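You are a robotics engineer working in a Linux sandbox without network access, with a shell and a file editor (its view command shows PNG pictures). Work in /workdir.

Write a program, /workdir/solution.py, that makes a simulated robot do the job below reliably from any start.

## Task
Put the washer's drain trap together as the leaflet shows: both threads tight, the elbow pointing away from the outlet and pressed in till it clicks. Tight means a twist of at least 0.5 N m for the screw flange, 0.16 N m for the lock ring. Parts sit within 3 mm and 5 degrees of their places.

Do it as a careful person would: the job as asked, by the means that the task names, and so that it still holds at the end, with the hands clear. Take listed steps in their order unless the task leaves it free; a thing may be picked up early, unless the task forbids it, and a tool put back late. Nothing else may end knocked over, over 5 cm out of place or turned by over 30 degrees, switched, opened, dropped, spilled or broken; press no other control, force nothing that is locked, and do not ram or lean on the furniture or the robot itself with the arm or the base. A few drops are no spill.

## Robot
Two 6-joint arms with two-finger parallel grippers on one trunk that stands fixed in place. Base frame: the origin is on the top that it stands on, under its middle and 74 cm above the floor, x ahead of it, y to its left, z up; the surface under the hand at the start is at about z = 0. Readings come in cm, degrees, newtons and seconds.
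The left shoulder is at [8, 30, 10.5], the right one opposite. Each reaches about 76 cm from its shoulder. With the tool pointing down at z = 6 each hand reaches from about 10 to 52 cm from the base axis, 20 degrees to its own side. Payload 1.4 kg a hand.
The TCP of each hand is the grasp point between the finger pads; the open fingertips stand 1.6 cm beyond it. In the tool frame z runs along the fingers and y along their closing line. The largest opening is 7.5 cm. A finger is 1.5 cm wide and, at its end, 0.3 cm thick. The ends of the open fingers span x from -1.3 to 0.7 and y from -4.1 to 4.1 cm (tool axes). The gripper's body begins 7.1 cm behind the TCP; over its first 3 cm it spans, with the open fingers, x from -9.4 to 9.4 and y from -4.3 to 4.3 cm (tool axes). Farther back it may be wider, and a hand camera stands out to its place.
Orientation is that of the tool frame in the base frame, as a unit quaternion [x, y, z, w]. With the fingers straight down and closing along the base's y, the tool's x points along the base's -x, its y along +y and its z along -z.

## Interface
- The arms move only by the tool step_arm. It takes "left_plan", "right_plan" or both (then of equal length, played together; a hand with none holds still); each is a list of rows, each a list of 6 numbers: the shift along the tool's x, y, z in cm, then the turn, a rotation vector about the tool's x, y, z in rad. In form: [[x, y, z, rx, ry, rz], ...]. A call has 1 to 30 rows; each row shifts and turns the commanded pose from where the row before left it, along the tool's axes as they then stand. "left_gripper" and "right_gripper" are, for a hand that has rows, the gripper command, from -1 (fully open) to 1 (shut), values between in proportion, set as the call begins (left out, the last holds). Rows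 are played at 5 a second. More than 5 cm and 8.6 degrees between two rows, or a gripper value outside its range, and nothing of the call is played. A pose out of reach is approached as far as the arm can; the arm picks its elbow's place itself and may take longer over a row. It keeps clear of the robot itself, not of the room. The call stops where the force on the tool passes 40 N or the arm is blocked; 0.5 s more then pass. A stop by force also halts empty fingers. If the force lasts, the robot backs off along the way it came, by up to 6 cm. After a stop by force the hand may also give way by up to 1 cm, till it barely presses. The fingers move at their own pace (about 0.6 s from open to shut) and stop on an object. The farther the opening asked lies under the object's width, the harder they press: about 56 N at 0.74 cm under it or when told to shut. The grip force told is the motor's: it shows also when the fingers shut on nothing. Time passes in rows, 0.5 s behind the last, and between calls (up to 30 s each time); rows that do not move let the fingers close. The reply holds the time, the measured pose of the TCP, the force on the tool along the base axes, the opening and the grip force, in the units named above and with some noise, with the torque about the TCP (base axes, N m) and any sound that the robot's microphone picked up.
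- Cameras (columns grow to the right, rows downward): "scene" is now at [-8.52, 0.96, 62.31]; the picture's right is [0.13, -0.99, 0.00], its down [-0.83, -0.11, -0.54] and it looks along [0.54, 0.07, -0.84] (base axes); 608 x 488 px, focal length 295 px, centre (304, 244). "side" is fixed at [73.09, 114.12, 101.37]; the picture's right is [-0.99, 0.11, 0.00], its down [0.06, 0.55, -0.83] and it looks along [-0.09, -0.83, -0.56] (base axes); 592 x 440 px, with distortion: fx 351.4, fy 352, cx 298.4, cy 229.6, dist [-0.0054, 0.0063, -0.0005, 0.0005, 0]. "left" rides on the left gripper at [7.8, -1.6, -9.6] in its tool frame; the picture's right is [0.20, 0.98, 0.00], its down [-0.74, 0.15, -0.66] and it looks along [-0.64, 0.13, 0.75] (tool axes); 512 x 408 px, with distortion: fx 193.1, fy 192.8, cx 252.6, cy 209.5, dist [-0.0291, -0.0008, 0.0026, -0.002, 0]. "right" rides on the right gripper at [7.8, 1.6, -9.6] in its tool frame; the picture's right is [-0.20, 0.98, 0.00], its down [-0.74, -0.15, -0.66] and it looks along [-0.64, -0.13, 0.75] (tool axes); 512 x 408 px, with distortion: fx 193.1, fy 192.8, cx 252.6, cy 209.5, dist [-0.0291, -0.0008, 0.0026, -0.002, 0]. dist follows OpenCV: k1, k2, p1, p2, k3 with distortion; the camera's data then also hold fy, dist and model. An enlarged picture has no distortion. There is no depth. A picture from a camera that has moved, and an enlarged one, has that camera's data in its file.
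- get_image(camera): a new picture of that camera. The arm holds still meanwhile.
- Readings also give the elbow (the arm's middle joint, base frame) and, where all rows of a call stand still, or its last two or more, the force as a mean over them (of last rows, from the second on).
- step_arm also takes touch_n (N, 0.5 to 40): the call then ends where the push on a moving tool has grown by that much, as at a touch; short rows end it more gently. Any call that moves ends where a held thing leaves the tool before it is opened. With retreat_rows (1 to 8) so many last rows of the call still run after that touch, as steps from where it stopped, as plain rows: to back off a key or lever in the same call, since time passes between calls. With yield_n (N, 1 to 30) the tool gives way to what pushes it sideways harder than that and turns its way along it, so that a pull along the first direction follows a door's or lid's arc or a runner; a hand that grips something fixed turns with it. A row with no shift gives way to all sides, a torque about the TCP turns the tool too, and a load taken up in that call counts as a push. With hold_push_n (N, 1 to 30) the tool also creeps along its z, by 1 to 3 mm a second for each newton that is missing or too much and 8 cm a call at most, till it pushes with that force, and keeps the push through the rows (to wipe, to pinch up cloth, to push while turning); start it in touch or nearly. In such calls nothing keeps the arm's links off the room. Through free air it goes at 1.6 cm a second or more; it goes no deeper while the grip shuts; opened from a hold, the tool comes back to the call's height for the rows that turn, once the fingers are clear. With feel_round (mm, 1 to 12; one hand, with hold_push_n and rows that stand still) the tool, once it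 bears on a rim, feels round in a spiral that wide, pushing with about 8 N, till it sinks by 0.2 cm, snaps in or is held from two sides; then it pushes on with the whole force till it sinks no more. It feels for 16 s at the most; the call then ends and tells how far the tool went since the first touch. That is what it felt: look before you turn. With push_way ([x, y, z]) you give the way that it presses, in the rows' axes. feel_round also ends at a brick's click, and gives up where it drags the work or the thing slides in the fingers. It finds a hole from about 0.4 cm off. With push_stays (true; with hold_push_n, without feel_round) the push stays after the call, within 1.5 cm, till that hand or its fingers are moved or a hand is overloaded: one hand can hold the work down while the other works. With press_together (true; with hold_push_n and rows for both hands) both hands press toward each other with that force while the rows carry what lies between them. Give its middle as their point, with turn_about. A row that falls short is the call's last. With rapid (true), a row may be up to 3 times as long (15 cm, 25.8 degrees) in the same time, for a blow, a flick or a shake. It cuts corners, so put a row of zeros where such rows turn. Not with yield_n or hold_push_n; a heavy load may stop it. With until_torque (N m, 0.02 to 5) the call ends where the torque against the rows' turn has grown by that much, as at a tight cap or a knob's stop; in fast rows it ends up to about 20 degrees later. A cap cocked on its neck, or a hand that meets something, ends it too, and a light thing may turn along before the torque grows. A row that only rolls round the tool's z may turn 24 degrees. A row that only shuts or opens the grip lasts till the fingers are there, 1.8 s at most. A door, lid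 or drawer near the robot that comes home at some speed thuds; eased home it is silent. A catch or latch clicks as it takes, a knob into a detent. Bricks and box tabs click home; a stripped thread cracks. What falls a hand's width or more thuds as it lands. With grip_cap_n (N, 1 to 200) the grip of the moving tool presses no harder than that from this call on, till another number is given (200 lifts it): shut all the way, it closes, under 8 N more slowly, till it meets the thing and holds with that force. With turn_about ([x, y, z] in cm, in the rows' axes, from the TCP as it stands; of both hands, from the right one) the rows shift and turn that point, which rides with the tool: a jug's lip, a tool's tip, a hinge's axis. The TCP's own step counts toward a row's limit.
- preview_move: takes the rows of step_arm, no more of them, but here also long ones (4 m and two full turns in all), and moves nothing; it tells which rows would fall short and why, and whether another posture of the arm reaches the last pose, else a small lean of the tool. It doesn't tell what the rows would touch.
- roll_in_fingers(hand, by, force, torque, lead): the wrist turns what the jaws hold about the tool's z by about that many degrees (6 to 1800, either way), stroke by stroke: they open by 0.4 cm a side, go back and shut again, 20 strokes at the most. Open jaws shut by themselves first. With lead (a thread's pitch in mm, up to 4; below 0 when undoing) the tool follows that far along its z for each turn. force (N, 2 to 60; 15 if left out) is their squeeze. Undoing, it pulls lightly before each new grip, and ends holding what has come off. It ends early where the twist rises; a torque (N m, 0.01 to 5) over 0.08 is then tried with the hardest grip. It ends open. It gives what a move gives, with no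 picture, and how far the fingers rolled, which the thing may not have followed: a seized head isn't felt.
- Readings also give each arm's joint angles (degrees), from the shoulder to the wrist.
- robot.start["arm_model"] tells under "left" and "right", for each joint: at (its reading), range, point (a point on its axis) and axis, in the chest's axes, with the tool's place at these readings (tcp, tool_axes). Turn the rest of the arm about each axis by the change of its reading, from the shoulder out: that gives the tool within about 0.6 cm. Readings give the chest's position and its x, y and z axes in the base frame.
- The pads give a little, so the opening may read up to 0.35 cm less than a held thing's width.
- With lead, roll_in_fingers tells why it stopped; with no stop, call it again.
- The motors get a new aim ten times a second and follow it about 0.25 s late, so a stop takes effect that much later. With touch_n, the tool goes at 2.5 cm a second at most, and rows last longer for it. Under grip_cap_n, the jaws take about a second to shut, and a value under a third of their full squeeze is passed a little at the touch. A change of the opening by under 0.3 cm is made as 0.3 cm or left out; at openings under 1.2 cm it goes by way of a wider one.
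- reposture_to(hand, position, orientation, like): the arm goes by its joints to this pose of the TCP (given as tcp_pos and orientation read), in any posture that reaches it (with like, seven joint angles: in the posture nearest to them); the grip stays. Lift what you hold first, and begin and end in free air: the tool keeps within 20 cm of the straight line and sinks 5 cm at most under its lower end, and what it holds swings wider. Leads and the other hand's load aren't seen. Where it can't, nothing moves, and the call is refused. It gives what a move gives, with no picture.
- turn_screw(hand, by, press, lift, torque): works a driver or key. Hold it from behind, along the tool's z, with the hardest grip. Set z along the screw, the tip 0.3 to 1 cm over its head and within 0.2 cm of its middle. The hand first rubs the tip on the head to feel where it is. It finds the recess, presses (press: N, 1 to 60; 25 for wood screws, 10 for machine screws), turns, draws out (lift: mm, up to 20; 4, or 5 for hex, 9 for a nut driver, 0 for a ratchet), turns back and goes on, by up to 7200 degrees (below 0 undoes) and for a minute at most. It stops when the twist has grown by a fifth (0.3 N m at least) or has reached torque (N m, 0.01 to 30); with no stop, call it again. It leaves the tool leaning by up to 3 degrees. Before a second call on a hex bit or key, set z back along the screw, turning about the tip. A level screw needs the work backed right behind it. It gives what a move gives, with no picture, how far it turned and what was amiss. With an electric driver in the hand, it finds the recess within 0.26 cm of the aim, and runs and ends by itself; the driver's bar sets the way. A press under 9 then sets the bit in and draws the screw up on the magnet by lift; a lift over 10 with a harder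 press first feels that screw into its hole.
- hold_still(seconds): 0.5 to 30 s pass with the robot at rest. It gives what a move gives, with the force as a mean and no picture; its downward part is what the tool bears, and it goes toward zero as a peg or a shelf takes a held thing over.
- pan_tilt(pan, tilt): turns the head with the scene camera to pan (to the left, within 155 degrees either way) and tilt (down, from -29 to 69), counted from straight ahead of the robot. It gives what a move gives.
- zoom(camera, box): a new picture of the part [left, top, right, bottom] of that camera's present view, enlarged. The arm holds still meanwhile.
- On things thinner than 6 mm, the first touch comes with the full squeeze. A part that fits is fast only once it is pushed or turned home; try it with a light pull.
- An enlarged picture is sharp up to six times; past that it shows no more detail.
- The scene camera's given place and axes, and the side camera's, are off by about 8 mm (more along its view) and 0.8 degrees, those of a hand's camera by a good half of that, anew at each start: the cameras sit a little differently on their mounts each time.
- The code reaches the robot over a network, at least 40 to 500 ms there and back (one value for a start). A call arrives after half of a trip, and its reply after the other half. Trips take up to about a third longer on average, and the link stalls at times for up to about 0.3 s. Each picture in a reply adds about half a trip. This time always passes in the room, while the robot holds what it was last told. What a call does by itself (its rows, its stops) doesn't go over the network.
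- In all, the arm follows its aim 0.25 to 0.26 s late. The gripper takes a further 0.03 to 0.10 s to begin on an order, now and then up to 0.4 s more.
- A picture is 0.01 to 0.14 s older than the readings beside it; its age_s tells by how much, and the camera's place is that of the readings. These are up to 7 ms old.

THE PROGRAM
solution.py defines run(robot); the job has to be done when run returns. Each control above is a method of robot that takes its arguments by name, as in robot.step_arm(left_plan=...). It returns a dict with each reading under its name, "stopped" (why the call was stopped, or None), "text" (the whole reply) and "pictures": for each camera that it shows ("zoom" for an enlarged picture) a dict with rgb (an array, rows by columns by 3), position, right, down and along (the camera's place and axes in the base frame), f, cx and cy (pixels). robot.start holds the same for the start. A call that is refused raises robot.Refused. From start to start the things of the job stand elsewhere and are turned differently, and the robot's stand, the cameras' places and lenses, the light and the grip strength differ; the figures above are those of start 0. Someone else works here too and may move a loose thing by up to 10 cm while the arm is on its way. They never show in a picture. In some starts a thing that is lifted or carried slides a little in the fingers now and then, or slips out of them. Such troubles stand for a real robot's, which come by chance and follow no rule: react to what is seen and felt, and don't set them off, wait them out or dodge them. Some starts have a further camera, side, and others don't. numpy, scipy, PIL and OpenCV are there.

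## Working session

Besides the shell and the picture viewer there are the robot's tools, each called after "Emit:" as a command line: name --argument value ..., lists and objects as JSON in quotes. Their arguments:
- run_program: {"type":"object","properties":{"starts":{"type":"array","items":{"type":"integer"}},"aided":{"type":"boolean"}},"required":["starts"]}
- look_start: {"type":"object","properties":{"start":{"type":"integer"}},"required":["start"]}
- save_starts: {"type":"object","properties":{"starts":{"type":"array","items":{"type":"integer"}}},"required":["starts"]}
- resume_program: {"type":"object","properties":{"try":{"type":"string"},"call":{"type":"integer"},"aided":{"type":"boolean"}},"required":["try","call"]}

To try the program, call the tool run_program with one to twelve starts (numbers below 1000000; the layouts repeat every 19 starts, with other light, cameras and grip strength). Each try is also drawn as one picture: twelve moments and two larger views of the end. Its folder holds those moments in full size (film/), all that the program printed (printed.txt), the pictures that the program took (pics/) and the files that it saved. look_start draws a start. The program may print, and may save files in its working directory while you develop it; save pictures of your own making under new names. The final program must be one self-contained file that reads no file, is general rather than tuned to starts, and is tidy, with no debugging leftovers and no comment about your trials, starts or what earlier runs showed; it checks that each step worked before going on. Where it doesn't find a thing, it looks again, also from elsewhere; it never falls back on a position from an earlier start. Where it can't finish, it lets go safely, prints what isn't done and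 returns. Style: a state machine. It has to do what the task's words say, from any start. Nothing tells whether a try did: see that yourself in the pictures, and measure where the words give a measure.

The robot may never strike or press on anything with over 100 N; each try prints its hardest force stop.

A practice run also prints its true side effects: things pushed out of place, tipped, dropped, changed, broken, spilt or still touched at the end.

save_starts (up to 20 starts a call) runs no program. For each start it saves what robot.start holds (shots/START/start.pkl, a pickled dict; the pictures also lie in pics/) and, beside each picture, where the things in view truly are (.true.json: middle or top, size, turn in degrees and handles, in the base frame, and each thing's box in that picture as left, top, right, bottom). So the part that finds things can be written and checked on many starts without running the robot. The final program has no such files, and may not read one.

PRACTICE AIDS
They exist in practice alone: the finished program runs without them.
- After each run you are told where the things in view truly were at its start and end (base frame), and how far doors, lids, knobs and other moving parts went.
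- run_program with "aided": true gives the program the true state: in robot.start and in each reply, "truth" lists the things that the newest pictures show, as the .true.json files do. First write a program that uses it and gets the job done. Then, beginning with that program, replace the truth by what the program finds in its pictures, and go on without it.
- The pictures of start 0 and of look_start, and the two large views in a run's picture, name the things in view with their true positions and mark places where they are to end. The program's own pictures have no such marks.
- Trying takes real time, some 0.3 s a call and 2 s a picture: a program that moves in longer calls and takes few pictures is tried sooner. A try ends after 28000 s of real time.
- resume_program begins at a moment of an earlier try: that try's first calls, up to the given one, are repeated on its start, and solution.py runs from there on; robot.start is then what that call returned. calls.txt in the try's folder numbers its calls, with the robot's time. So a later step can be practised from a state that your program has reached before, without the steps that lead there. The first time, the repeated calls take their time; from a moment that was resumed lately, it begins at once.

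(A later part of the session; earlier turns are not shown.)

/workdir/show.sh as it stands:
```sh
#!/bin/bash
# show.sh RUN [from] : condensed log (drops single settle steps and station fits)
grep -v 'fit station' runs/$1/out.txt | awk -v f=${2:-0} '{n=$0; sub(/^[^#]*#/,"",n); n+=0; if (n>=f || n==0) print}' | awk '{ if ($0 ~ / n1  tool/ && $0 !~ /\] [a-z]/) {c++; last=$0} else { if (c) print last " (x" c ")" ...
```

```bash
cd /workdir; grep -h -o 'out of reach.*\|stopped in.*\|sound.*' runs/0{17,18,19,20,21,22,23,24,25}_start0/out.txt | cut -c1-400 | sort | uniq -c | sort -rn | head; grep -h 'other arm' runs/019_start0/out.txt | cut -c1-600 | head -3; ./show.sh 018_start0 77 200 | sed -n 1,75p
```

```text
      2 stopped in row 3 (right hand): the torque grew by the amount asked; the commanded pose is now the measured one
      1 stopped in row 12 (right hand): the torque grew by the amount asked; the commanded pose is now the measured one
      1 out of reach, approached as far as the arm can: row 6 (row 6: the arm would meet the other arm; short by 0.4 cm and 0.0 degrees)
      1 out of reach, approached as far as the arm can: row 1 (row 1: the arm would meet the other arm; short by 2.4 cm and 3.0 degrees)
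      1 out of reach, approached as far as the arm can: row 1 (row 1: the arm would meet the other arm; short by 1.4 cm and 2.0 degrees)
      1 out of reach, approached as far as the arm can: row 1 (row 1: the arm would meet the other arm; short by 0.3 cm and 0.0 degrees)
  #229 l n7  tool(-2.34 -6.22 12.73 t163.8@-22 y-25) w0.06 g0 F[ 3.9 -3.5  2.5] M[ 0.02  0.06 -0.02] left hand out of reach, approached as far as the arm can: row 6 (row 6: the arm would meet the other arm; short by 0.4 cm and 0.0 degrees)
  #230 l n1  tool(-2.35 -6.22 12.83 t163.6@-22 y-25) w0.06 g0 F[ 4.1 -3.5  2.6] M[-0.01  0.07 -0.07] left hand out of reach, approached as far as the arm can: row 1 (row 1: the arm would meet the other arm; short by 2.4 cm and 3.0 degrees)
  #231 l n1  tool(-2.33 -6.20 12.94 t163.4@-22 y-25) w0.06 g0 F[ 4.  -3.   2.6] M[-0.04  0.07 -0.04] left hand out of reach, approached as far as the arm can: row 1 (row 1: the arm would meet the other arm; short by 1.4 cm and 2.0 degrees)
== #77 cup pick cpu1
  #78 l n12  tool(-12.41 29.23 29.08 t135.9@20 y21) w7.50 g0 F[-0.1 -2.1 -3.4] M[-0.02 -0.08  0.05] 
  #79 r n1  tool(7.40 -18.22 15.43 t155.1@31 y31) w7.48 g0 F[5.6 3.6 2.3] M[0.01 0.08 0.05]  (x1)
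  #80 fit cup v1 s0.61 e61 sh1.00 (9.14 -17.34 1.13 t1.0@-160 y0) c[  9.1  -17.36   3.93] from(8.39 -17.72 0.86 t0.4@43 y0) TRUE [  8.4 -17.6   3.7] t0 y0.0
  #81 r n6 open7.4  tool(8.28 -17.86 9.75 t152.7@30 y29) w7.48 g0 F[ 1.4 -0.2  1.9] M[-0.03  0.09  0.02] 
  #82 fit cup v1 s0.08 e-24 sh1.00 (9.22 -16.42 1.43 t5.4@50 y-0) c[  9.39 -16.22   4.21] from(9.14 -17.34 1.13 t1.0@-160 y0) TRUE [  1.9 -12.6   3.7] t0 y0.0
== #82 cup find_again cpu1
  #83 r n3  tool(8.47 -17.68 12.58 t152.4@30 y29) w7.48 g0 F[-0.5  0.1 -2.6] M[ 0.04 -0.01  0.03] 
  #84 r n8  tool(7.15 -23.40 22.38 t145.7@68 y152) w7.48 g0 F[-7.4  0.4 -4.6] M[-0.07 -0.1   0.03] 
  #86 r n13  tool(-0.53 -14.25 15.80 t168.1@36 y7) w7.48 g0 F[3.6 3.7 2.3] M[ 0.02  0.07 -0.02] 
  #87 fit cup v1 s0.63 e63 sh1.00 (1.89 -12.81 0.83 t0.6@42 y0) c[  1.92 -12.79   3.63] from(1.93 -12.80 0.90 t0.0@0 y0) TRUE [  1.9 -12.6   3.7] t0 y0.0
  #87 fit cup v1 s0.45 e12 sh1.00 (0.60 -14.96 5.44 t116.9@59 y154) c[  1.89 -12.82   4.17] from(-0.09 -14.83 5.34 t108.0@45 y135) TRUE [  1.9 -12.6   3.7] t0 y0.0
  #87 fit cup v1 s0.67 e24 sh1.00 (1.91 -12.78 6.63 t179.7@-45 y91) c[  1.92 -12.79   3.83] from(2.06 -12.63 6.50 t180.0@-90 y0) TRUE [  1.9 -12.6   3.7] t0 y0.0
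== #87 cup pick cpu3
  #88 r n15  tool(-12.70 -43.49 30.04 t133.2@-21 y-24) w7.48 g0 F[0.8 1.  2.8] M[-0.01  0.06  0.01] 
  #89 l n22  tool(1.52 -11.91 16.09 t157.6@-51 y-52) w7.50 g0 F[-6.2  6.9 -3.9] M[ 0.12 -0.02  0.07] 
  #90 fit cup v1 s0.62 e66 sh1.00 (1.76 -12.81 0.94 t0.4@37 y0) c[  1.78 -12.8    3.74] from(1.89 -12.81 0.83 t0.6@42 y0) TRUE [  1.9 -12.6   3.7] t0 y0.0
  #91 l n7 open7.4  tool(1.56 -12.11 9.52 t158.4@-51 y-53) w7.50 g0 F[ 6.1 -5.6  2.7] M[ 0.04  0.06 -0.09] 
  #92 fit cup v1 s0.57 e51 sh1.00 (1.96 -12.83 0.91 t0.4@67 y0) c[  1.97 -12.81   3.71] from(1.76 -12.81 0.94 t0.4@37 y0) TRUE [  1.9 -12.6   3.7] t0 y0.0
  #93 l n2  tool(1.66 -12.26 8.62 t157.9@-51 y-52) w7.50 g0 F[ 5.5 -5.2  2. ] M[ 0.06  0.05 -0.06] 
  #94 l n1  tool(1.72 -12.33 8.22 t157.7@-51 y-52) w7.50 g0 F[ 2.8 -0.4 -0.1] M[ 0.01  0.05 -0.03]  (x1)
  #95 l n3  tool(1.71 -12.34 7.47 t157.6@-51 y-52) w7.50 g0 F[-0.2  0.3  1.5] M[ 0.04  0.02 -0.05] 
  #103 l n1  tool(1.59 -12.43 6.75 t158.2@-51 y-52) w7.50 g0 F[-1.8  2.1 -2.1] M[-0.09  0.    0.01]  (x8)
  #104 l n4 open0.0 {'grip_cap_n': 15} tool(1.56 -12.37 6.75 t158.4@-51 y-52) w5.63 g12 F[ 1.8 -1.9  0.2] M[-0.03  0.02  0.01] 
  #105 l n6  tool(1.59 -12.33 10.07 t158.2@-51 y-52) w5.63 g12 F[-5.7  5.9 -3.2] M[-0.08  0.    0.01] 
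  #106 fit cup v1 s0.51 e37 sh0.92 (1.90 -12.74 4.28 t0.7@48 y0) c[  1.92 -12.72   7.08] from(2.00 -12.79 4.24 t0.5@85 y0) TRUE [  1.9 -12.5   7.1] t0 y0.0
== #106 cup carry cpu4
  #107 l n5  tool(2.92 -8.98 18.28 t150.2@-46 y-44) w5.63 g13 F[-0.6 -0.6 -3. ] M[-0.03 -0.07  0.09] 
  #108 l n5  tool(-0.26 0.20 18.17 t158.0@-40 y-39) w5.63 g13 F[ 4.1 -4.1  1.8] M[-0.06 -0.02 -0.04] 
  #109 fit cup v1 s0.53 e40 sh0.92 (0.11 -0.07 12.30 t0.1@156 y9) c[ 0.11 -0.07 15.1 ] from(0.14 -0.14 12.34 t0.4@132 y9) TRUE [ 0.   0.1 15.1] t0 y10.0
  #110 r n14  tool(-5.94 -12.14 20.63 t133.3@58 y50) w7.48 g0 F[ 0.6 -0.3  2.7] M[-0.04  0.04 -0.09] 
== #110 cup align cpu5
  #112 fit cup v2 s0.45 e36 sh0.92 (-0.06 0.12 12.26 t0.5@-13 y9) c[-0.04  0.11 15.06] from(0.11 -0.07 12.30 t0.1@156 y9) TRUE [-0.1  0.2 15. ] t0 y10.0
  #113 l n2  tool(-0.24 0.41 17.35 t158.5@-39 y-37) w5.63 g13 F[ 5.3 -3.2  1.1] M[ 0.02  0.05 -0.04] 
  #121 l n1  tool(-0.34 0.20 17.33 t157.3@-38 y-36) w5.63 g13 F[ 2.3 -1.6  1. ] M[-0.01 -0.02  0.  ]  (x8)
  #123 fit cup v2 s0.47 e39 sh0.92 (0.08 -0.05 11.63 t0.8@161 y10) c[ 0.05 -0.03 14.43] from(-0.00 0.03 11.55 t0.6@159 y10) TRUE [ 0.   0.  14.4] t1 y11.0
  #124 l n2  tool(-0.38 0.32 16.61 t158.2@-38 y-36) w5.63 g13 F[-0.2 -0.9  2.1] M[0.09 0.02 0.06] 
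  #132 l n1  tool(-0.42 0.34 16.07 t159.1@-40 y-39) w5.63 g12 F[-1.8  1.8 -2.3] M[ 0.    0.01 -0.02]  (x8)
  #134 fit cup v2 s0.48 e43 sh0.92 (-0.15 0.19 10.37 t1.1@-35 y10) c[-0.1   0.15 13.17] from(-0.18 0.17 10.37 t1.0@-23 y10) TRUE [-0.2  0.2 13.1] t1 y10.0
  #142 l n1  tool(-0.18 0.14 15.96 t159.3@-40 y-40) w5.63 g13 F[ 1.9 -1.3 -0.6] M[-0.01 -0.06  0.  ]  (x8)
  #144 fit cup v2 s0.47 e42 sh0.92 (0.10 -0.03 10.35 t1.1@-29 y10) c[ 0.14 -0.05 13.15] from(0.05 0.00 10.26 t1.2@-31 y10) TRUE [ 0.1  0.  13.1] t1 y10.0
  #145 l n1  tool(-0.17 0.14 16.16 t159.0@-40 y-40) w5.63 g12 F[ 1.9 -0.9 -1.8] M[-0.06 -0.06  0.05]  (x1)
== #145 cup insert cpu8
  #146 l n11  tool(-0.29 0.27 10.82 t158.7@-39 y-38) w5.63 g13 F[ 5.4 -2.7  1.4] M[ 0.03  0.03 -0.06] 
  #154 l n1  tool(-0.52 0.24 10.52 t158.1@-39 y-39) w5.63 g12 F[ 1.7 -1.8  1. ] M[0.03 0.1  0.01]  (x8)
  #156 fit cup v2 s0.46 e29 sh0.74 (-0.10 0.02 4.87 t0.1@166 y10) c[-0.11  0.02  7.67] from(-0.22 0.06 4.83 t0.1@48 y10) TRUE [-0.1  0.   7.5] t1 y11.0
  #163 l n1  tool(-0.35 0.19 9.78 t158.7@-39 y-37) w5.63 g13 F[-0.3  0.1 -1.2] M[-0.05 -0.06  0.02]  (x7)
  #164 l n3  tool(-0.44 0.25 9.30 t158.3@-40 y-40) w5.63 g12 F[ 2.7 -3.6  3. ] M[0.13 0.11 0.03] 
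  #166 fit cup v2 s0.44 e24 sh0.68 (-0.01 -0.04 3.64 t0.5@137 y10) c[-0.03 -0.02  6.44] from(-0.06 0.02 3.68 t0.2@46 y10) TRUE [-0.1  0.   6.3] t0 y10.0
== #166 cup let_go cpu9
  #167 l n1 open6.4  tool(-0.31 0.17 9.32 t158.0@-40 y-40) w6.44 g0 F[ 3.1 -3.9  1.5] M[0.08 0.07 0.07] 
  #168 l n6  tool(-0.24 0.13 13.09 t157.9@-40 y-39) w6.44 g0 F[-1.2 -1.1 -3.3] M[-0.09 -0.03  0.04] 
== #168 cup check cpu9
  #170 fit cup v2 s0.58 e64 sh0.84 (-0.05 -0.09 3.64 t0.6@72 y10) c[-0.04 -0.06  6.44] from(0.00 0.00 3.50 t0.0@0 y10) TRUE [-0.1  0.   6.3] t0 y10.0
== #170 gasket pick cpu10
  #171 r n14  tool(-12.44 -43.59 29.85 t133.0@-20 y-24) w7.48 g0 F[-0.5  1.8 -3.6] M[-0.03 -0.1   0.1 ] 
  #172 l n2  tool(-0.66 2.32 17.93 t152.9@-45 y-44) w6.44 g0 F[-1.1 -1.2 -1.8] M[-0.02 -0.04  0.08] 
  #173 l n7  tool(-2.07 18.26 12.41 t170.7@-88 y-91) w6.44 g0 F[ 4.5 -2.1  2.1] M[ 0.05 -0.04  0.06] 
  #174 l n1  tool(-1.80 21.12 12.65 t170.7@-92 y-96) w6.44 g0 F[-0.5 -0.1 -3. ] M[ 0.03 -0.07  0.06]  (x1)
  #175 fit gasket v1 s0.74 e54 sh0.97 (3.57 21.16 2.05 t0.2@-60 y0) c[ 3.57 21.16  2.35] from(3.50 20.94 1.97 t0.4@-30 y0) TRUE [ 3.5 21.   2.4] t0 y-90.0
  #176 l n6 open2.4  tool(-1.59 21.45 7.05 t170.0@-89 y-87) w3.72 g0 F[-0.1 -1.4  1.8] M[0.08 0.06 0.06] 
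  #177 fit gasket v1 s0.65 e38 sh0.82 (3.44 21.10 1.99 t0.5@-56 y0) c[ 3.44 21.1   2.29] from(3.57 21.16 2.05 t0.2@-60 y0) TRUE [ 3.5 21.   2.4] t0 y-90.0
  #178 l n3  tool(-1.74 21.54 5.67 t170.0@-89 y-88) w2.52 g0 F[0.  1.8 2.3] M[-0.04  0.05 -0.08] 
  #179 l n1  tool(-1.81 21.27 5.37 t170.4@-91 y-93) w2.52 g0 F[1.  0.9 1.9] M[-0.01  0.01 -0.03]  (x1)
  #180 l n3  tool(-1.79 21.25 4.40 t170.3@-89 y-88) w2.52 g0 F[-0.3 -0.7  2.3] M[-0.05  0.07  0.  ] 
  #183 l n1  tool(-1.79 21.31 3.89 t170.5@-92 y-94) w2.52 g0 F[ 1.3 -1.6  1.5] M[-0.01  0.    0.02]  (x3)
  #184 l n4 open0.0 {'grip_cap_n': 20} tool(-1.81 21.45 3.84 t170.5@-93 y-95) w0.73 g48 F[ 0.5 -1.3  2. ] M[ 0.06  0.04 -0.05] 
  #185 l n6  tool(-1.86 21.50 7.18 t170.5@-96 y-102) w0.73 g48 F[ 0.4 -1.1 -2.6] M[ 0.   -0.01  0.04] 
  #186 fit gasket v1 s0.75 e44 sh0.76 (3.41 21.21 5.40 t0.8@-41 y0) c[ 3.41 21.21  5.7 ] from(3.36 21.18 5.28 t1.0@-29 y0) TRUE [ 3.5 21.1  5.8] t0 y-89.0
== #186 gasket carry cpu11
  #187 l n9  tool(-0.96 8.57 14.74 t165.8@-59 y-47) w0.73 g48 F[-4.1  2.4 -3. ] M[-0.05 -0.05 -0.07] 
  #188 l n7  tool(-4.17 -3.11 13.93 t169.6@-55 y-58) w0.73 g47 F[-3.8  5.  -3.9] M[-0.08  0.03 -0.06] 
  #189 fit gasket v1 s0.71 e41 sh0.76 (0.14 -0.13 12.17 t0.4@108 y38) c[ 0.14 -0.13 12.47] from(0.14 -0.13 12.14 t0.5@97 y38) TRUE [ 0.   0.  12.6] t0 y-50.0
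== #189 gasket align cpu12
  #190 fit gasket v1 s0.72 e41 sh0.76 (0.12 0.07 12.29 t0.1@65 y38) c[ 0.12  0.07 12.59] from(0.14 -0.13 12.17 t0.4@108 y38) TRUE [ 0.   0.1 12.6] t0 y-49.0
```

```bash
cd /workdir; ls; wc -l lib/*.py harness.py solution.py
```

```text
__pycache__
dev.py
harness.py
lib
mont.py
pics
plot.py
rec.py
runs
shots
show.sh
solution.py
src
start0
tmp
  113 lib/a_geom.py
  192 lib/b_solids.py
  227 lib/c_vision.py
  125 lib/d_things.py
  248 lib/e_arm.py
  342 lib/f_scene.py
  199 lib/g_hands.py
  176 lib/h_job.py
   60 harness.py
   41 solution.py
 1723 total
```

```bash
cd /workdir; cat lib/a_geom.py lib/b_solids.py lib/d_things.py
```

```text
from dataclasses import dataclass

import cv2
import numpy as np
from numpy.lib.stride_tricks import sliding_window_view
from scipy.optimize import least_squares
from scipy.spatial import ConvexHull
from scipy.spatial.transform import Rotation

# Lengths are in cm, angles in rad, poses are 4 x 4 matrices.
DEG = np.pi / 180
X, Y, Z = np.eye(3)


# ---------------------------------------------------------------------------------------------------------- geometry

def norm(v):
    return np.linalg.norm(v, axis=-1)


def unit(v):
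    v = np.asarray(v, float)
    return v / np.maximum(norm(v), 1e-12)[..., None]


def rot(vector):
    return Rotation.from_rotvec(vector).as_matrix()


def turn(axis, angle):
    """Rotation(s) about axis 0, 1 or 2."""
    angle = np.asarray(angle, float)
    i, j = (axis + 1) % 3, (axis + 2) % 3
    R = np.zeros(angle.shape + (3, 3))
    R[..., axis, axis] = 1
    R[..., i, i] = R[..., j, j] = np.cos(angle)
    R[..., j, i] = np.sin(angle)
    R[..., i, j] = -np.sin(angle)
    return R


def pose(R=np.eye(3), p=(0, 0, 0)):
    T = np.zeros(np.broadcast_shapes(R.shape[:-2], np.shape(p)[:-1]) + (4, 4))
    T[..., :3, :3], T[..., :3, 3], T[..., 3, 3] = R, p, 1
    return T


def shift(x=0., y=0., z=0.):
    return pose(p=np.stack(np.broadcast_arrays(x, y, z), -1))


def spin(angle):
    return pose(turn(2, angle))


def inv(T):
    return np.linalg.inv(T)


def apply(T, points):
    """Points moved by a pose; a stack of poses gives a stack of results."""
    moved = np.asarray(points) @ np.swapaxes(T[..., :3, :3], -1, -2)
    return moved + (T[..., None, :3, 3] if np.ndim(points) > 1 else T[..., :3, 3])


def nudge(T, twist, pivot):
    """The pose shifted by twist[:3] and turned by twist[3:] about a point of the outer frame."""
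    R = rot(twist[3:])
    return pose(R, pivot + twist[:3] - R @ pivot) @ T


def twist_to(A, B, pivot):
    """The twist that nudges pose A to pose B."""
    M = B @ inv(A)
    return np.concatenate([apply(M, pivot) - pivot, Rotation.from_matrix(M[..., :3, :3]).as_rotvec()], -1)


def from_twist(twist):
    return pose(rot(twist[3:]), twist[:3])


def between(A, B, count, pivot):
    """Poses from just after A to B; the pivot, a point that rides along, goes straight."""
    about = apply(A, pivot)
    twist = twist_to(A, B, about)
    return np.array([nudge(A, twist * (k + 1) / count, about) for k in range(count)])


def spread(shifts, turns, axes=np.eye(3)):
    """Covariance of a twist from its deviations along and about the given axes."""
    R = np.kron(np.eye(2), axes)
    return R @ np.diag(np.r_[np.ones(3) * shifts, np.ones(3) * turns] ** 2) @ R.T


def tilt_of(T):
    return np.arccos(np.clip(T[2, 2], -1, 1))


def heading_of(v):
    return np.arctan2(v[..., 1], v[..., 0])


def wrap(angle):
    return (angle + np.pi) % (2 * np.pi) - np.pi


def levelled(T):
    """The rotation of a pose, tipped the shortest way until its z is upright."""
    return rot(unit(np.cross(T[:3, 2], Z)) * tilt_of(T)) @ T[:3, :3]


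def midpoints(count):
    return (np.arange(count) + .5) / count
from a_geom import *


# ------------------------------------------------------------------------------------------------------------ solids
# Each solid gives edges(eye): points, tangents, normals and weights of the lines that show in a picture;
# hits(eye, points): the share of the way to each point at which a ray meets it; gap(points): signed distances;
# and skin: points on its surface.

class Lathe:
    """A turned body. Profile rows are (r, z, mark); a corner with a negative mark shows only as a contour."""

    def __init__(self, profile):
        profile = np.array(profile, float)
        self.a, self.b, self.mark = profile[:, :2], np.roll(profile[:, :2], -1, 0), profile[:, 2]
        self.normal = unit(self.b - self.a)[:, ::-1] * [1, -1]
        self.length = norm(self.b - self.a)
        section = [a + t * (b - a) for a, b, n in zip(self.a, self.b, self.length)
                   for t in np.arange(0, 1, 1 / np.ceil(n / 1.2))]
        self.skin = self.revolve(np.array(section), 20)

    @staticmethod
    def revolve(section, count):
        return (turn(2, midpoints(count) * 2 * np.pi)[:, :, ::2] @ section.T).transpose(2, 0, 1).reshape(-1, 3)

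    def circles(self, eye):
        count, marked = 56, self.mark != 0
        after, before = self.normal[marked], np.roll(self.normal, 1, 0)[marked]
        points = self.revolve(self.a[marked], count)
        faces = [((eye - points) * self.revolve(n, count)).sum(1) > 0 for n in (after, before)]
        mark = np.repeat(self.mark[marked], count)
        weights = np.where(faces[0] != faces[1], np.abs(mark), np.maximum(mark, 0) * faces[0])
        return (points, unit(np.cross(Z, points)), self.revolve(unit(after + before), count),
                weights * 2 * np.pi * norm(points[:, :2]) / count)

    def flanks(self, eye, side):
        count, outer = 7, self.normal[:, 0] > .3
        at = (self.a[outer, None] + midpoints(count)[:, None] * (self.b - self.a)[outer, None]).reshape(-1, 2)
        n = np.repeat(self.normal[outer], count, 0)
        cos = (at[:, 0] - n[:, 1] * (eye[2] - at[:, 1]) / n[:, 0]) / max(norm(eye[:2]), 1e-6)
        out = turn(2, heading_of(eye) + side * np.arccos(np.clip(cos, -1, 1)))[:, :, 0]
        return (at[:, :1] * out + at[:, 1:] * Z, n[:, :1] * Z - n[:, 1:] * out, n[:, :1] * out + n[:, 1:] * Z,
                np.repeat(self.length[outer] / count, count) * (np.abs(cos) < 1))

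    def edges(self, eye):
        return join([self.circles(eye), self.flanks(eye, 1), self.flanks(eye, -1)])

    def hits(self, eye, points):
        ray = points - eye
        (r0, z0), (dr, dz) = self.a.T, (self.b - self.a).T
        dz = np.where(np.abs(dz) < 1e-3, 1e-3, dz)
        radius, growth = r0 + dr / dz * (eye[2] - z0), ray[:, 2:] * dr / dz
        a = (ray[:, :2] ** 2).sum(1)[:, None] - growth ** 2 + 1e-12
        b = (ray[:, :2] @ eye[:2])[:, None] - radius * growth
        square = b * b - a * (eye[:2] @ eye[:2] - radius ** 2)
        t = (-b + np.array([-1, 1])[:, None, None] * np.sqrt(np.abs(square))) / a
        along = (eye[2] + t * ray[:, 2:] - z0) / dz
        return np.where((square > 0) & (along >= 0) & (along <= 1) & (t > 0), t, np.inf).min((0, 2))

    def gap(self, points):
        p, side = np.c_[norm(points[:, :2]), points[:, 2]][:, None] - self.a, self.b - self.a
        t = np.clip((p * side).sum(2) / self.length ** 2, 0, 1)
        crossed = ((p[..., 1] > 0) != (p[..., 1] > side[:, 1])) & ((p * self.normal).sum(2) * side[:, 1] < 0)
        return norm(p - t[..., None] * side).min(1) * np.where(crossed.sum(1) % 2, -1, 1)


class Hull:
    """A convex body; lines are pairs of corners whose edge shows."""

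    def __init__(self, corners, lines=(), mark=1.):
        self.skin = np.array(corners, float)
        self.planes = np.unique(ConvexHull(self.skin).equations.round(6), axis=0)
        points, tangents, weights = [np.zeros((0, 3))], [np.zeros((0, 3))], [[]]
        for a, b in (self.skin[list(line)] for line in lines):
            count = int(np.clip(norm(b - a) * 2, 10, 40))
            points.append(a + midpoints(count)[:, None] * (b - a))
            tangents.append(np.tile(unit(b - a), (count, 1)))
            weights.append(np.full(count, mark * norm(b - a) / count))
        points = np.concatenate(points)
        normals = unit((self.heights(points) > -.02) @ self.planes[:, :3])
        self.lines = points, np.concatenate(tangents), normals, np.concatenate(weights)

    def heights(self, points):
        return points @ self.planes[:, :3].T + self.planes[:, 3]

    def edges(self, eye):
        return self.lines

    def hits(self, eye, points):
        rate = (points - eye) @ self.planes[:, :3].T + 1e-12
        t = -self.heights(eye) / rate
        near, far = np.where(rate < 0, t, -np.inf).max(1), np.where(rate > 0, t, np.inf).min(1)
        return np.where((near < far) & (near > 0), near, np.inf)

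    def gap(self, points):
        return self.heights(points).max(1)


def block(xs, ys, zs, mark=0.):
    """A box whose top edges show."""
    corners = [(x, y, z) for z in zs for y in ys for x in xs]
    return Hull(corners, [(4, 5), (5, 7), (7, 6), (6, 4)] if mark else (), mark)


class Bend:
    """A quarter turn of round tube about a centre, from direction u to direction v."""

    def __init__(self, centre, u, v, radius, tube):
        angle = midpoints(12)[:, None] * np.pi / 2
        self.out, self.tangent = np.cos(angle) * u + np.sin(angle) * v, np.cos(angle) * v - np.sin(angle) * u
        self.spine, self.radius, self.tube = centre + radius * self.out, radius, tube
        across = np.cross(u, v)
        self.skin = np.concatenate([self.spine + tube * (np.cos(a) * self.out + np.sin(a) * across)
                                    for a in np.arange(-2, 3) * np.pi / 4])

    def edges(self, eye):
        sight = eye - self.spine
        sight -= self.tangent * (sight * self.tangent).sum(1)[:, None]
        cos, sight = np.minimum(self.tube / norm(sight), 1)[:, None], unit(sight)
        lines = []
        for side in (1, -1):
            n = cos * sight + side * np.sqrt(1 - cos ** 2) * np.cross(self.tangent, sight)
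            length = np.maximum(self.radius + self.tube * (n * self.out).sum(1), 0) * np.pi / 2 / len(n)
            lines.append((self.spine + self.tube * n, self.tangent, n, length))
        return join(lines)

    def hits(self, eye, points):
        centres, ray = self.spine - eye, points - eye
        a, b = (ray * ray).sum(1)[:, None], ray @ centres.T
        square = b * b - a * ((centres ** 2).sum(1) - self.tube ** 2)
        return np.where((square > 0) & (b > 0), (b - np.sqrt(np.abs(square))) / a, np.inf).min(1)

    def gap(self, points):
        return norm(points[:, None] - self.spine).min(1) - self.tube


class Placed:
    """A solid or a shape at a pose."""

    def __init__(self, shape, place):
        self.shape, self.place, self.back, self.skin = shape, place, inv(place), apply(place, shape.skin)

    def edges(self, eye):
        points, tangents, normals, weights = self.shape.edges(apply(self.back, eye))
        R = self.place[:3, :3]
        return apply(self.place, points), tangents @ R.T, normals @ R.T, weights

    def hits(self, eye, points):
        return self.shape.hits(apply(self.back, eye), apply(self.back, points))

    def gap(self, points):
        return self.shape.gap(apply(self.back, points))


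def join(pieces):
    return [np.concatenate(column) for column in zip(*pieces)]


def bounding_ball(points):
    centre = (points.min(0) + points.max(0)) / 2
    return centre, norm(points - centre).max() * 1.02


class Shape:
    """Solids that move as one. The tint names its colour; of a plain shape only the contour shows."""

    def __init__(self, *solids, tint=None, plain=False):
        self.solids, self.tint, self.plain = solids, tint, plain
        self.balls = [bounding_ball(solid.skin) for solid in solids]
        self.skin = np.concatenate([solid.skin for solid in solids])
        self.centre, self.radius = bounding_ball(self.skin)

    def edges(self, eye):
        return join([solid.edges(eye) for solid in self.solids])

    def hits(self, eye, points):
        rays, first = unit(points - eye), np.full(len(points), np.inf)
        for solid, (centre, radius) in zip(self.solids, self.balls):
            near = (rays @ (centre - eye)) ** 2 > norm(centre - eye) ** 2 - radius ** 2
            if near.any():
                first[near] = np.minimum(first[near], solid.hits(eye, points[near]))
        return first

    def gap(self, points, within=7.):
        """Distances to the shape; those above `within` are only lower bounds."""
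        least = np.full(len(points), np.inf)
        for solid, (centre, radius) in zip(self.solids, self.balls):
            gap = norm(points - centre) - radius
            near = gap < np.minimum(least, within)
            if near.any():
                gap[near] = solid.gap(points[near])
            least = np.minimum(least, gap)
        return least
from c_vision import *


# ------------------------------------------------------------------------------------------------------------ things
# The station's frame has its origin on the table under the pot's axis and its y along the outlet.

BOARD_TOP = .9
BOARD_X, BOARD_Y = (-15.5, 11.5), (-30., 30.)
ELBOW_PEG = (-12., -5., 2.9)


def post(x, y, radius, top, mark=1.):
    return Placed(Lathe([(0, 0, 0), (radius, 0, 0), (radius, top, mark), (0, top, 0)]), shift(x, y))


def both_sides(a, b):
    return (a, b), (-b, -a)


POT = [Lathe([(0, 2.93, 0), (4.83, 2.93, 1), (4.83, 9.25, 0), (5.7, 9.25, 1), (5.7, 9.8, 1), (4.7, 9.8, .5),
              (4.7, 10.1, 1), (4.43, 10.1, 1), (4.43, 3.3, 0), (0, 3.3, 0)]),
       Placed(Lathe([(0, 4.6, 0), (2.4, 4.6, 0), (2.4, 8.6, 1), (0, 8.6, 0)]), pose(turn(0, -90 * DEG), (0, 0, 6.5)))]
STATION = Shape(*POT,
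                block(BOARD_X, BOARD_Y, (0, BOARD_TOP), .5),
                block((-6.5, 6.5), (-7.5, 7.5), (0, 2.9), .5),
                *[block((-6.5, 6.5), ys, (0, 2.8), 1) for ys in both_sides(7.55, 8.7)],
                *[block(xs, (-5, 5), (0, 2.8), 1) for xs in both_sides(6.55, 7.7)],
                *[block((-3, 10), np.add(ys, 21), (0, 2.1), 1) for ys in both_sides(3, 4.1)],
                post(*ELBOW_PEG[:2], 1., ELBOW_PEG[2]), post(6.5, -24.5, 1.58, 2.9))


class Grip:
    """A round stretch that the fingers may take across its axis, the z of `frame`. The fingertips reach `depth` past
    the frame's origin and like to lean by `pitch` from the axis; a wall that is pinched lies `aside` of it."""

    def __init__(self, frame, width, depth, pitch=22, aside=0., step=10):
        self.frame, self.width, self.aside = frame, width, aside
        self.centre = np.array([.07 - .44 * depth, 0, 1.57 - depth])
        headings, pitches = np.meshgrid(np.arange(0, 360, step), pitch + np.arange(-30, 71, 5))
        self.costs = np.abs(pitches.ravel() - pitch) / 10
        self.tools = self.tool(headings.ravel() * DEG, pitches.ravel() * DEG)

    def tool(self, heading, pitch):
        return self.frame @ spin(heading) @ shift(y=self.aside) @ pose(turn(1, np.pi - pitch)) @ pose(p=-self.centre)


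class Part(Shape):
    """A part of the trap. Its frame is upright when it is built in, with the origin under its axis."""

    def __init__(self, name, *solids, rests, grips, force, heights, match=.42, twist=0., **looks):
        super().__init__(*solids, **looks)
        self.name, self.grips, self.force = name, grips, force
        self.entry, self.release, self.seat = heights   # at which it meets the others, is let go, is home
        self.twist = twist                              # N m to which its thread is drawn up
        self.match = match                              # the least score at which it counts as seen
        self.rests = np.array(rests) * DEG              # the tilts at which it lies on a flat top

    def turns(self, rest, step, leans=(0,)):
        """The ways it may lie at one of its rests, `step` apart in heading and leaning on something as told."""
        turns = []
        for lean in np.array(leans) * DEG:
            ways = np.arange(0, 2 * np.pi, 1.05 if self is ELBOW else np.pi if np.sin(rest) > .1 else 9) if lean else [0]
            for R in (rot(lean * turn(2, way)[:, 0]) @ turn(0, rest) for way in ways):
                same = self is not ELBOW and abs(R[2, 2]) > .999
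                turns += list(turn(2, np.arange(0, 2 * np.pi, 9 if same else step)) @ R)
        return turns


CUP = Part('cup',
           Lathe([(0, 0, 0), (2.69, 0, -.6), (2.9, .29, -.6), (2.9, 5.55, -1), (2.85, 5.6, 1), (2.58, 5.6, 1),
                  (2.58, .3, 0), (0, .3, 0)]),
           tint='white', rests=(0, 90, 180), grips=[Grip(shift(z=5.), 5.8, .6)], force=15, heights=(10.1, 3.5, 3.5))
GASKET = Part('gasket',
              Lathe([(4.96, 0, -1), (5.63, 0, -1), (5.7, .07, -1), (5.7, .53, -1), (5.63, .6, -1), (4.96, .6, -1),
                     (4.89, .53, -1), (4.89, .07, -1)]),
              tint='black', plain=True, rests=(0,), force=20, heights=(10.1, 10.2, 9.7),
              grips=[Grip(shift(z=.45), .8, .2, 10, aside) for aside in (5.3, -5.3)])
FLANGE = Part('flange',
              Lathe([(2.01, 0, 0), (4.3, 0, .6), (4.3, 1.25, 0), (5.8, 1.25, 1), (5.8, 1.56, -1), (5.72, 1.64, 1),
                     (2.77, 1.64, 0), (2.77, 3.6, 0), (2.49, 3.6, 0), (2.49, 4.7, -1), (2.39, 4.8, 1), (2.01, 4.8, 1)]),
              tint='cream', match=.33, rests=(0, 180, 136), grips=[Grip(shift(z=3.), 5.5, .6)], force=40,
              twist=.75, heights=(10.1, 9.5, 9.1))
PIPE = Part('pipe',
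            Lathe([(1.62, 0, 0), (1.87, 0, -.6), (1.97, .1, -.6), (1.97, 8.57, 0), (2.4, 8.57, 1), (2.4, 9.34, -1),
                   (2.34, 9.4, 1), (2.04, 9.4, 1), (2.04, 9.06, 0), (1.75, 9.06, -1), (1.62, 8.85, 1)]),
            tint='blue', rests=(0, 87, 180), grips=[Grip(shift(z=9.), 4.8, .45)], force=20, heights=(13.9, 5.6, 5.35))
BASKET = Part('basket',
              Lathe([(0, 0, 0), (1.24, 0, .6), (1.6, 3.4, 0), (1.95, 3.4, 1), (1.95, 3.7, 1), (1.28, 3.7, 1),
                     (1.28, .3, 0), (0, .3, 0)]),
              block((-.5, .5), (-.5, .5), (.3, 5.3)),
              tint='green', rests=(0, 79, 135), grips=[Grip(shift(z=3.55), 3.9, .35)], force=12,
              heights=(14.8, 12., 11.))
RING = Part('lock ring',
            Lathe([(2.5, 0, 0), (2.97, .08, -.4), (2.97, 1.64, 0), (2.94, 1.64, 0), (2.36, 3.4, 1), (1.95, 3.4, 1),
                   (1.95, 2.4, .5), (2.5, 2.4, 0)]),
            tint='orange', rests=(0, 90, 180), grips=[Grip(shift(z=1.2), 5.9, .5)], force=25,
            twist=.3, heights=(14.75, 13.6, 13.))
BUSH = Part('bush',
            Lathe([(1.48, 0, -.5), (1.71, 0, -.6), (1.81, .1, -.6), (1.81, 1.45, 0), (2.3, 1.45, -1), (2.3, 2.12, -1),
                   (2.22, 2.2, 1), (1.65, 2.2, -1), (1.48, 2., 1)]),
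            tint='black', rests=(0, 71, 180), force=12, heights=(16.4, 15.3, 14.95),
            grips=[Grip(shift(z=1.95), 1., .3, 22, aside) for aside in (1.8, -1.8)])
HOSE_LEG = pose(turn(1, 90 * DEG), (0, 0, 4.54))
ELBOW = Part('elbow',
             Lathe([(1.1, 0, 1), (1.34, 0, -1), (1.44, .1, -1), (1.44, 2, 0), (1.8, 2, 1), (1.8, 2.53, 1),
                    (1.56, 2.53, 0), (1.56, 3.3, 0), (1.1, 3.3, 0)]),
             Bend((1.24, 0, 3.3), -X, Z, 1.24, 1.56),
             Placed(Lathe([(1.15, 1.24, 0), (1.56, 1.24, 0), (1.56, 3.8, 0), (1.55, 3.8, 0), (1.42, 4.6, 0),
                           (1.55, 4.6, .7), (1.42, 5.3, 0), (1.55, 5.3, .7), (1.42, 6, 1), (1.15, 6, 1)]), HOSE_LEG),
             tint='grey', match=.3, rests=(0, 97, -97), force=40, heights=(17.15, 15.15, 15.15),
             grips=[Grip(shift(.5, 0, 4.1), 3.12, .9, step=180), Grip(HOSE_LEG @ shift(z=3.2), 3.12, .55, 80, step=5)])
PARTS = [CUP, GASKET, FLANGE, PIPE, BASKET, RING, BUSH, ELBOW]


def hand_shape(width):
    """The gripper in the tool's frame. Of the fingers the contour shows; the rest only hides things."""
    tip = [(.68, 0, 1.57), (.68, .28, 1.57), (-.55, 0, 1.57), (-.55, .28, 1.57)]
    knee = [(.67, .76, -1.08), (.67, .08, -1.08), (-2.9, .76, -1.08), (-2.9, .1, -1.08)]
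    root = [(.69, 2.19, -4.57), (.58, .21, -4.57), (-5.29, .24, -3.8), (-5.29, 2.19, -4.57),
            (.69, 2.29, -7.1), (.58, .21, -7.1), (-6.5, 2.19, -7.1), (-6.5, .21, -7.1)]
    pieces = [(tip + knee, [(0, 1), (0, 2), (1, 4), (0, 5), (2, 7), (1, 3)]), (knee + root, [(0, 4), (1, 5), (3, 6)])]
    fingers = [Hull((np.array(corners) + Y * width / 2) * [1, side, 1], lines)
               for corners, lines in pieces for side in (1, -1)]
    return Shape(*fingers, block((-9.4, -.6), (-width / 2 - 2, width / 2 + 2), (-8.4, -5.5)),
                 block((-9.4, 1), (-4.6, 4.6), (-8.4, -6.9)), block((-7.4, -1.4), (-3, 3), (-20, -8)), plain=True)
```

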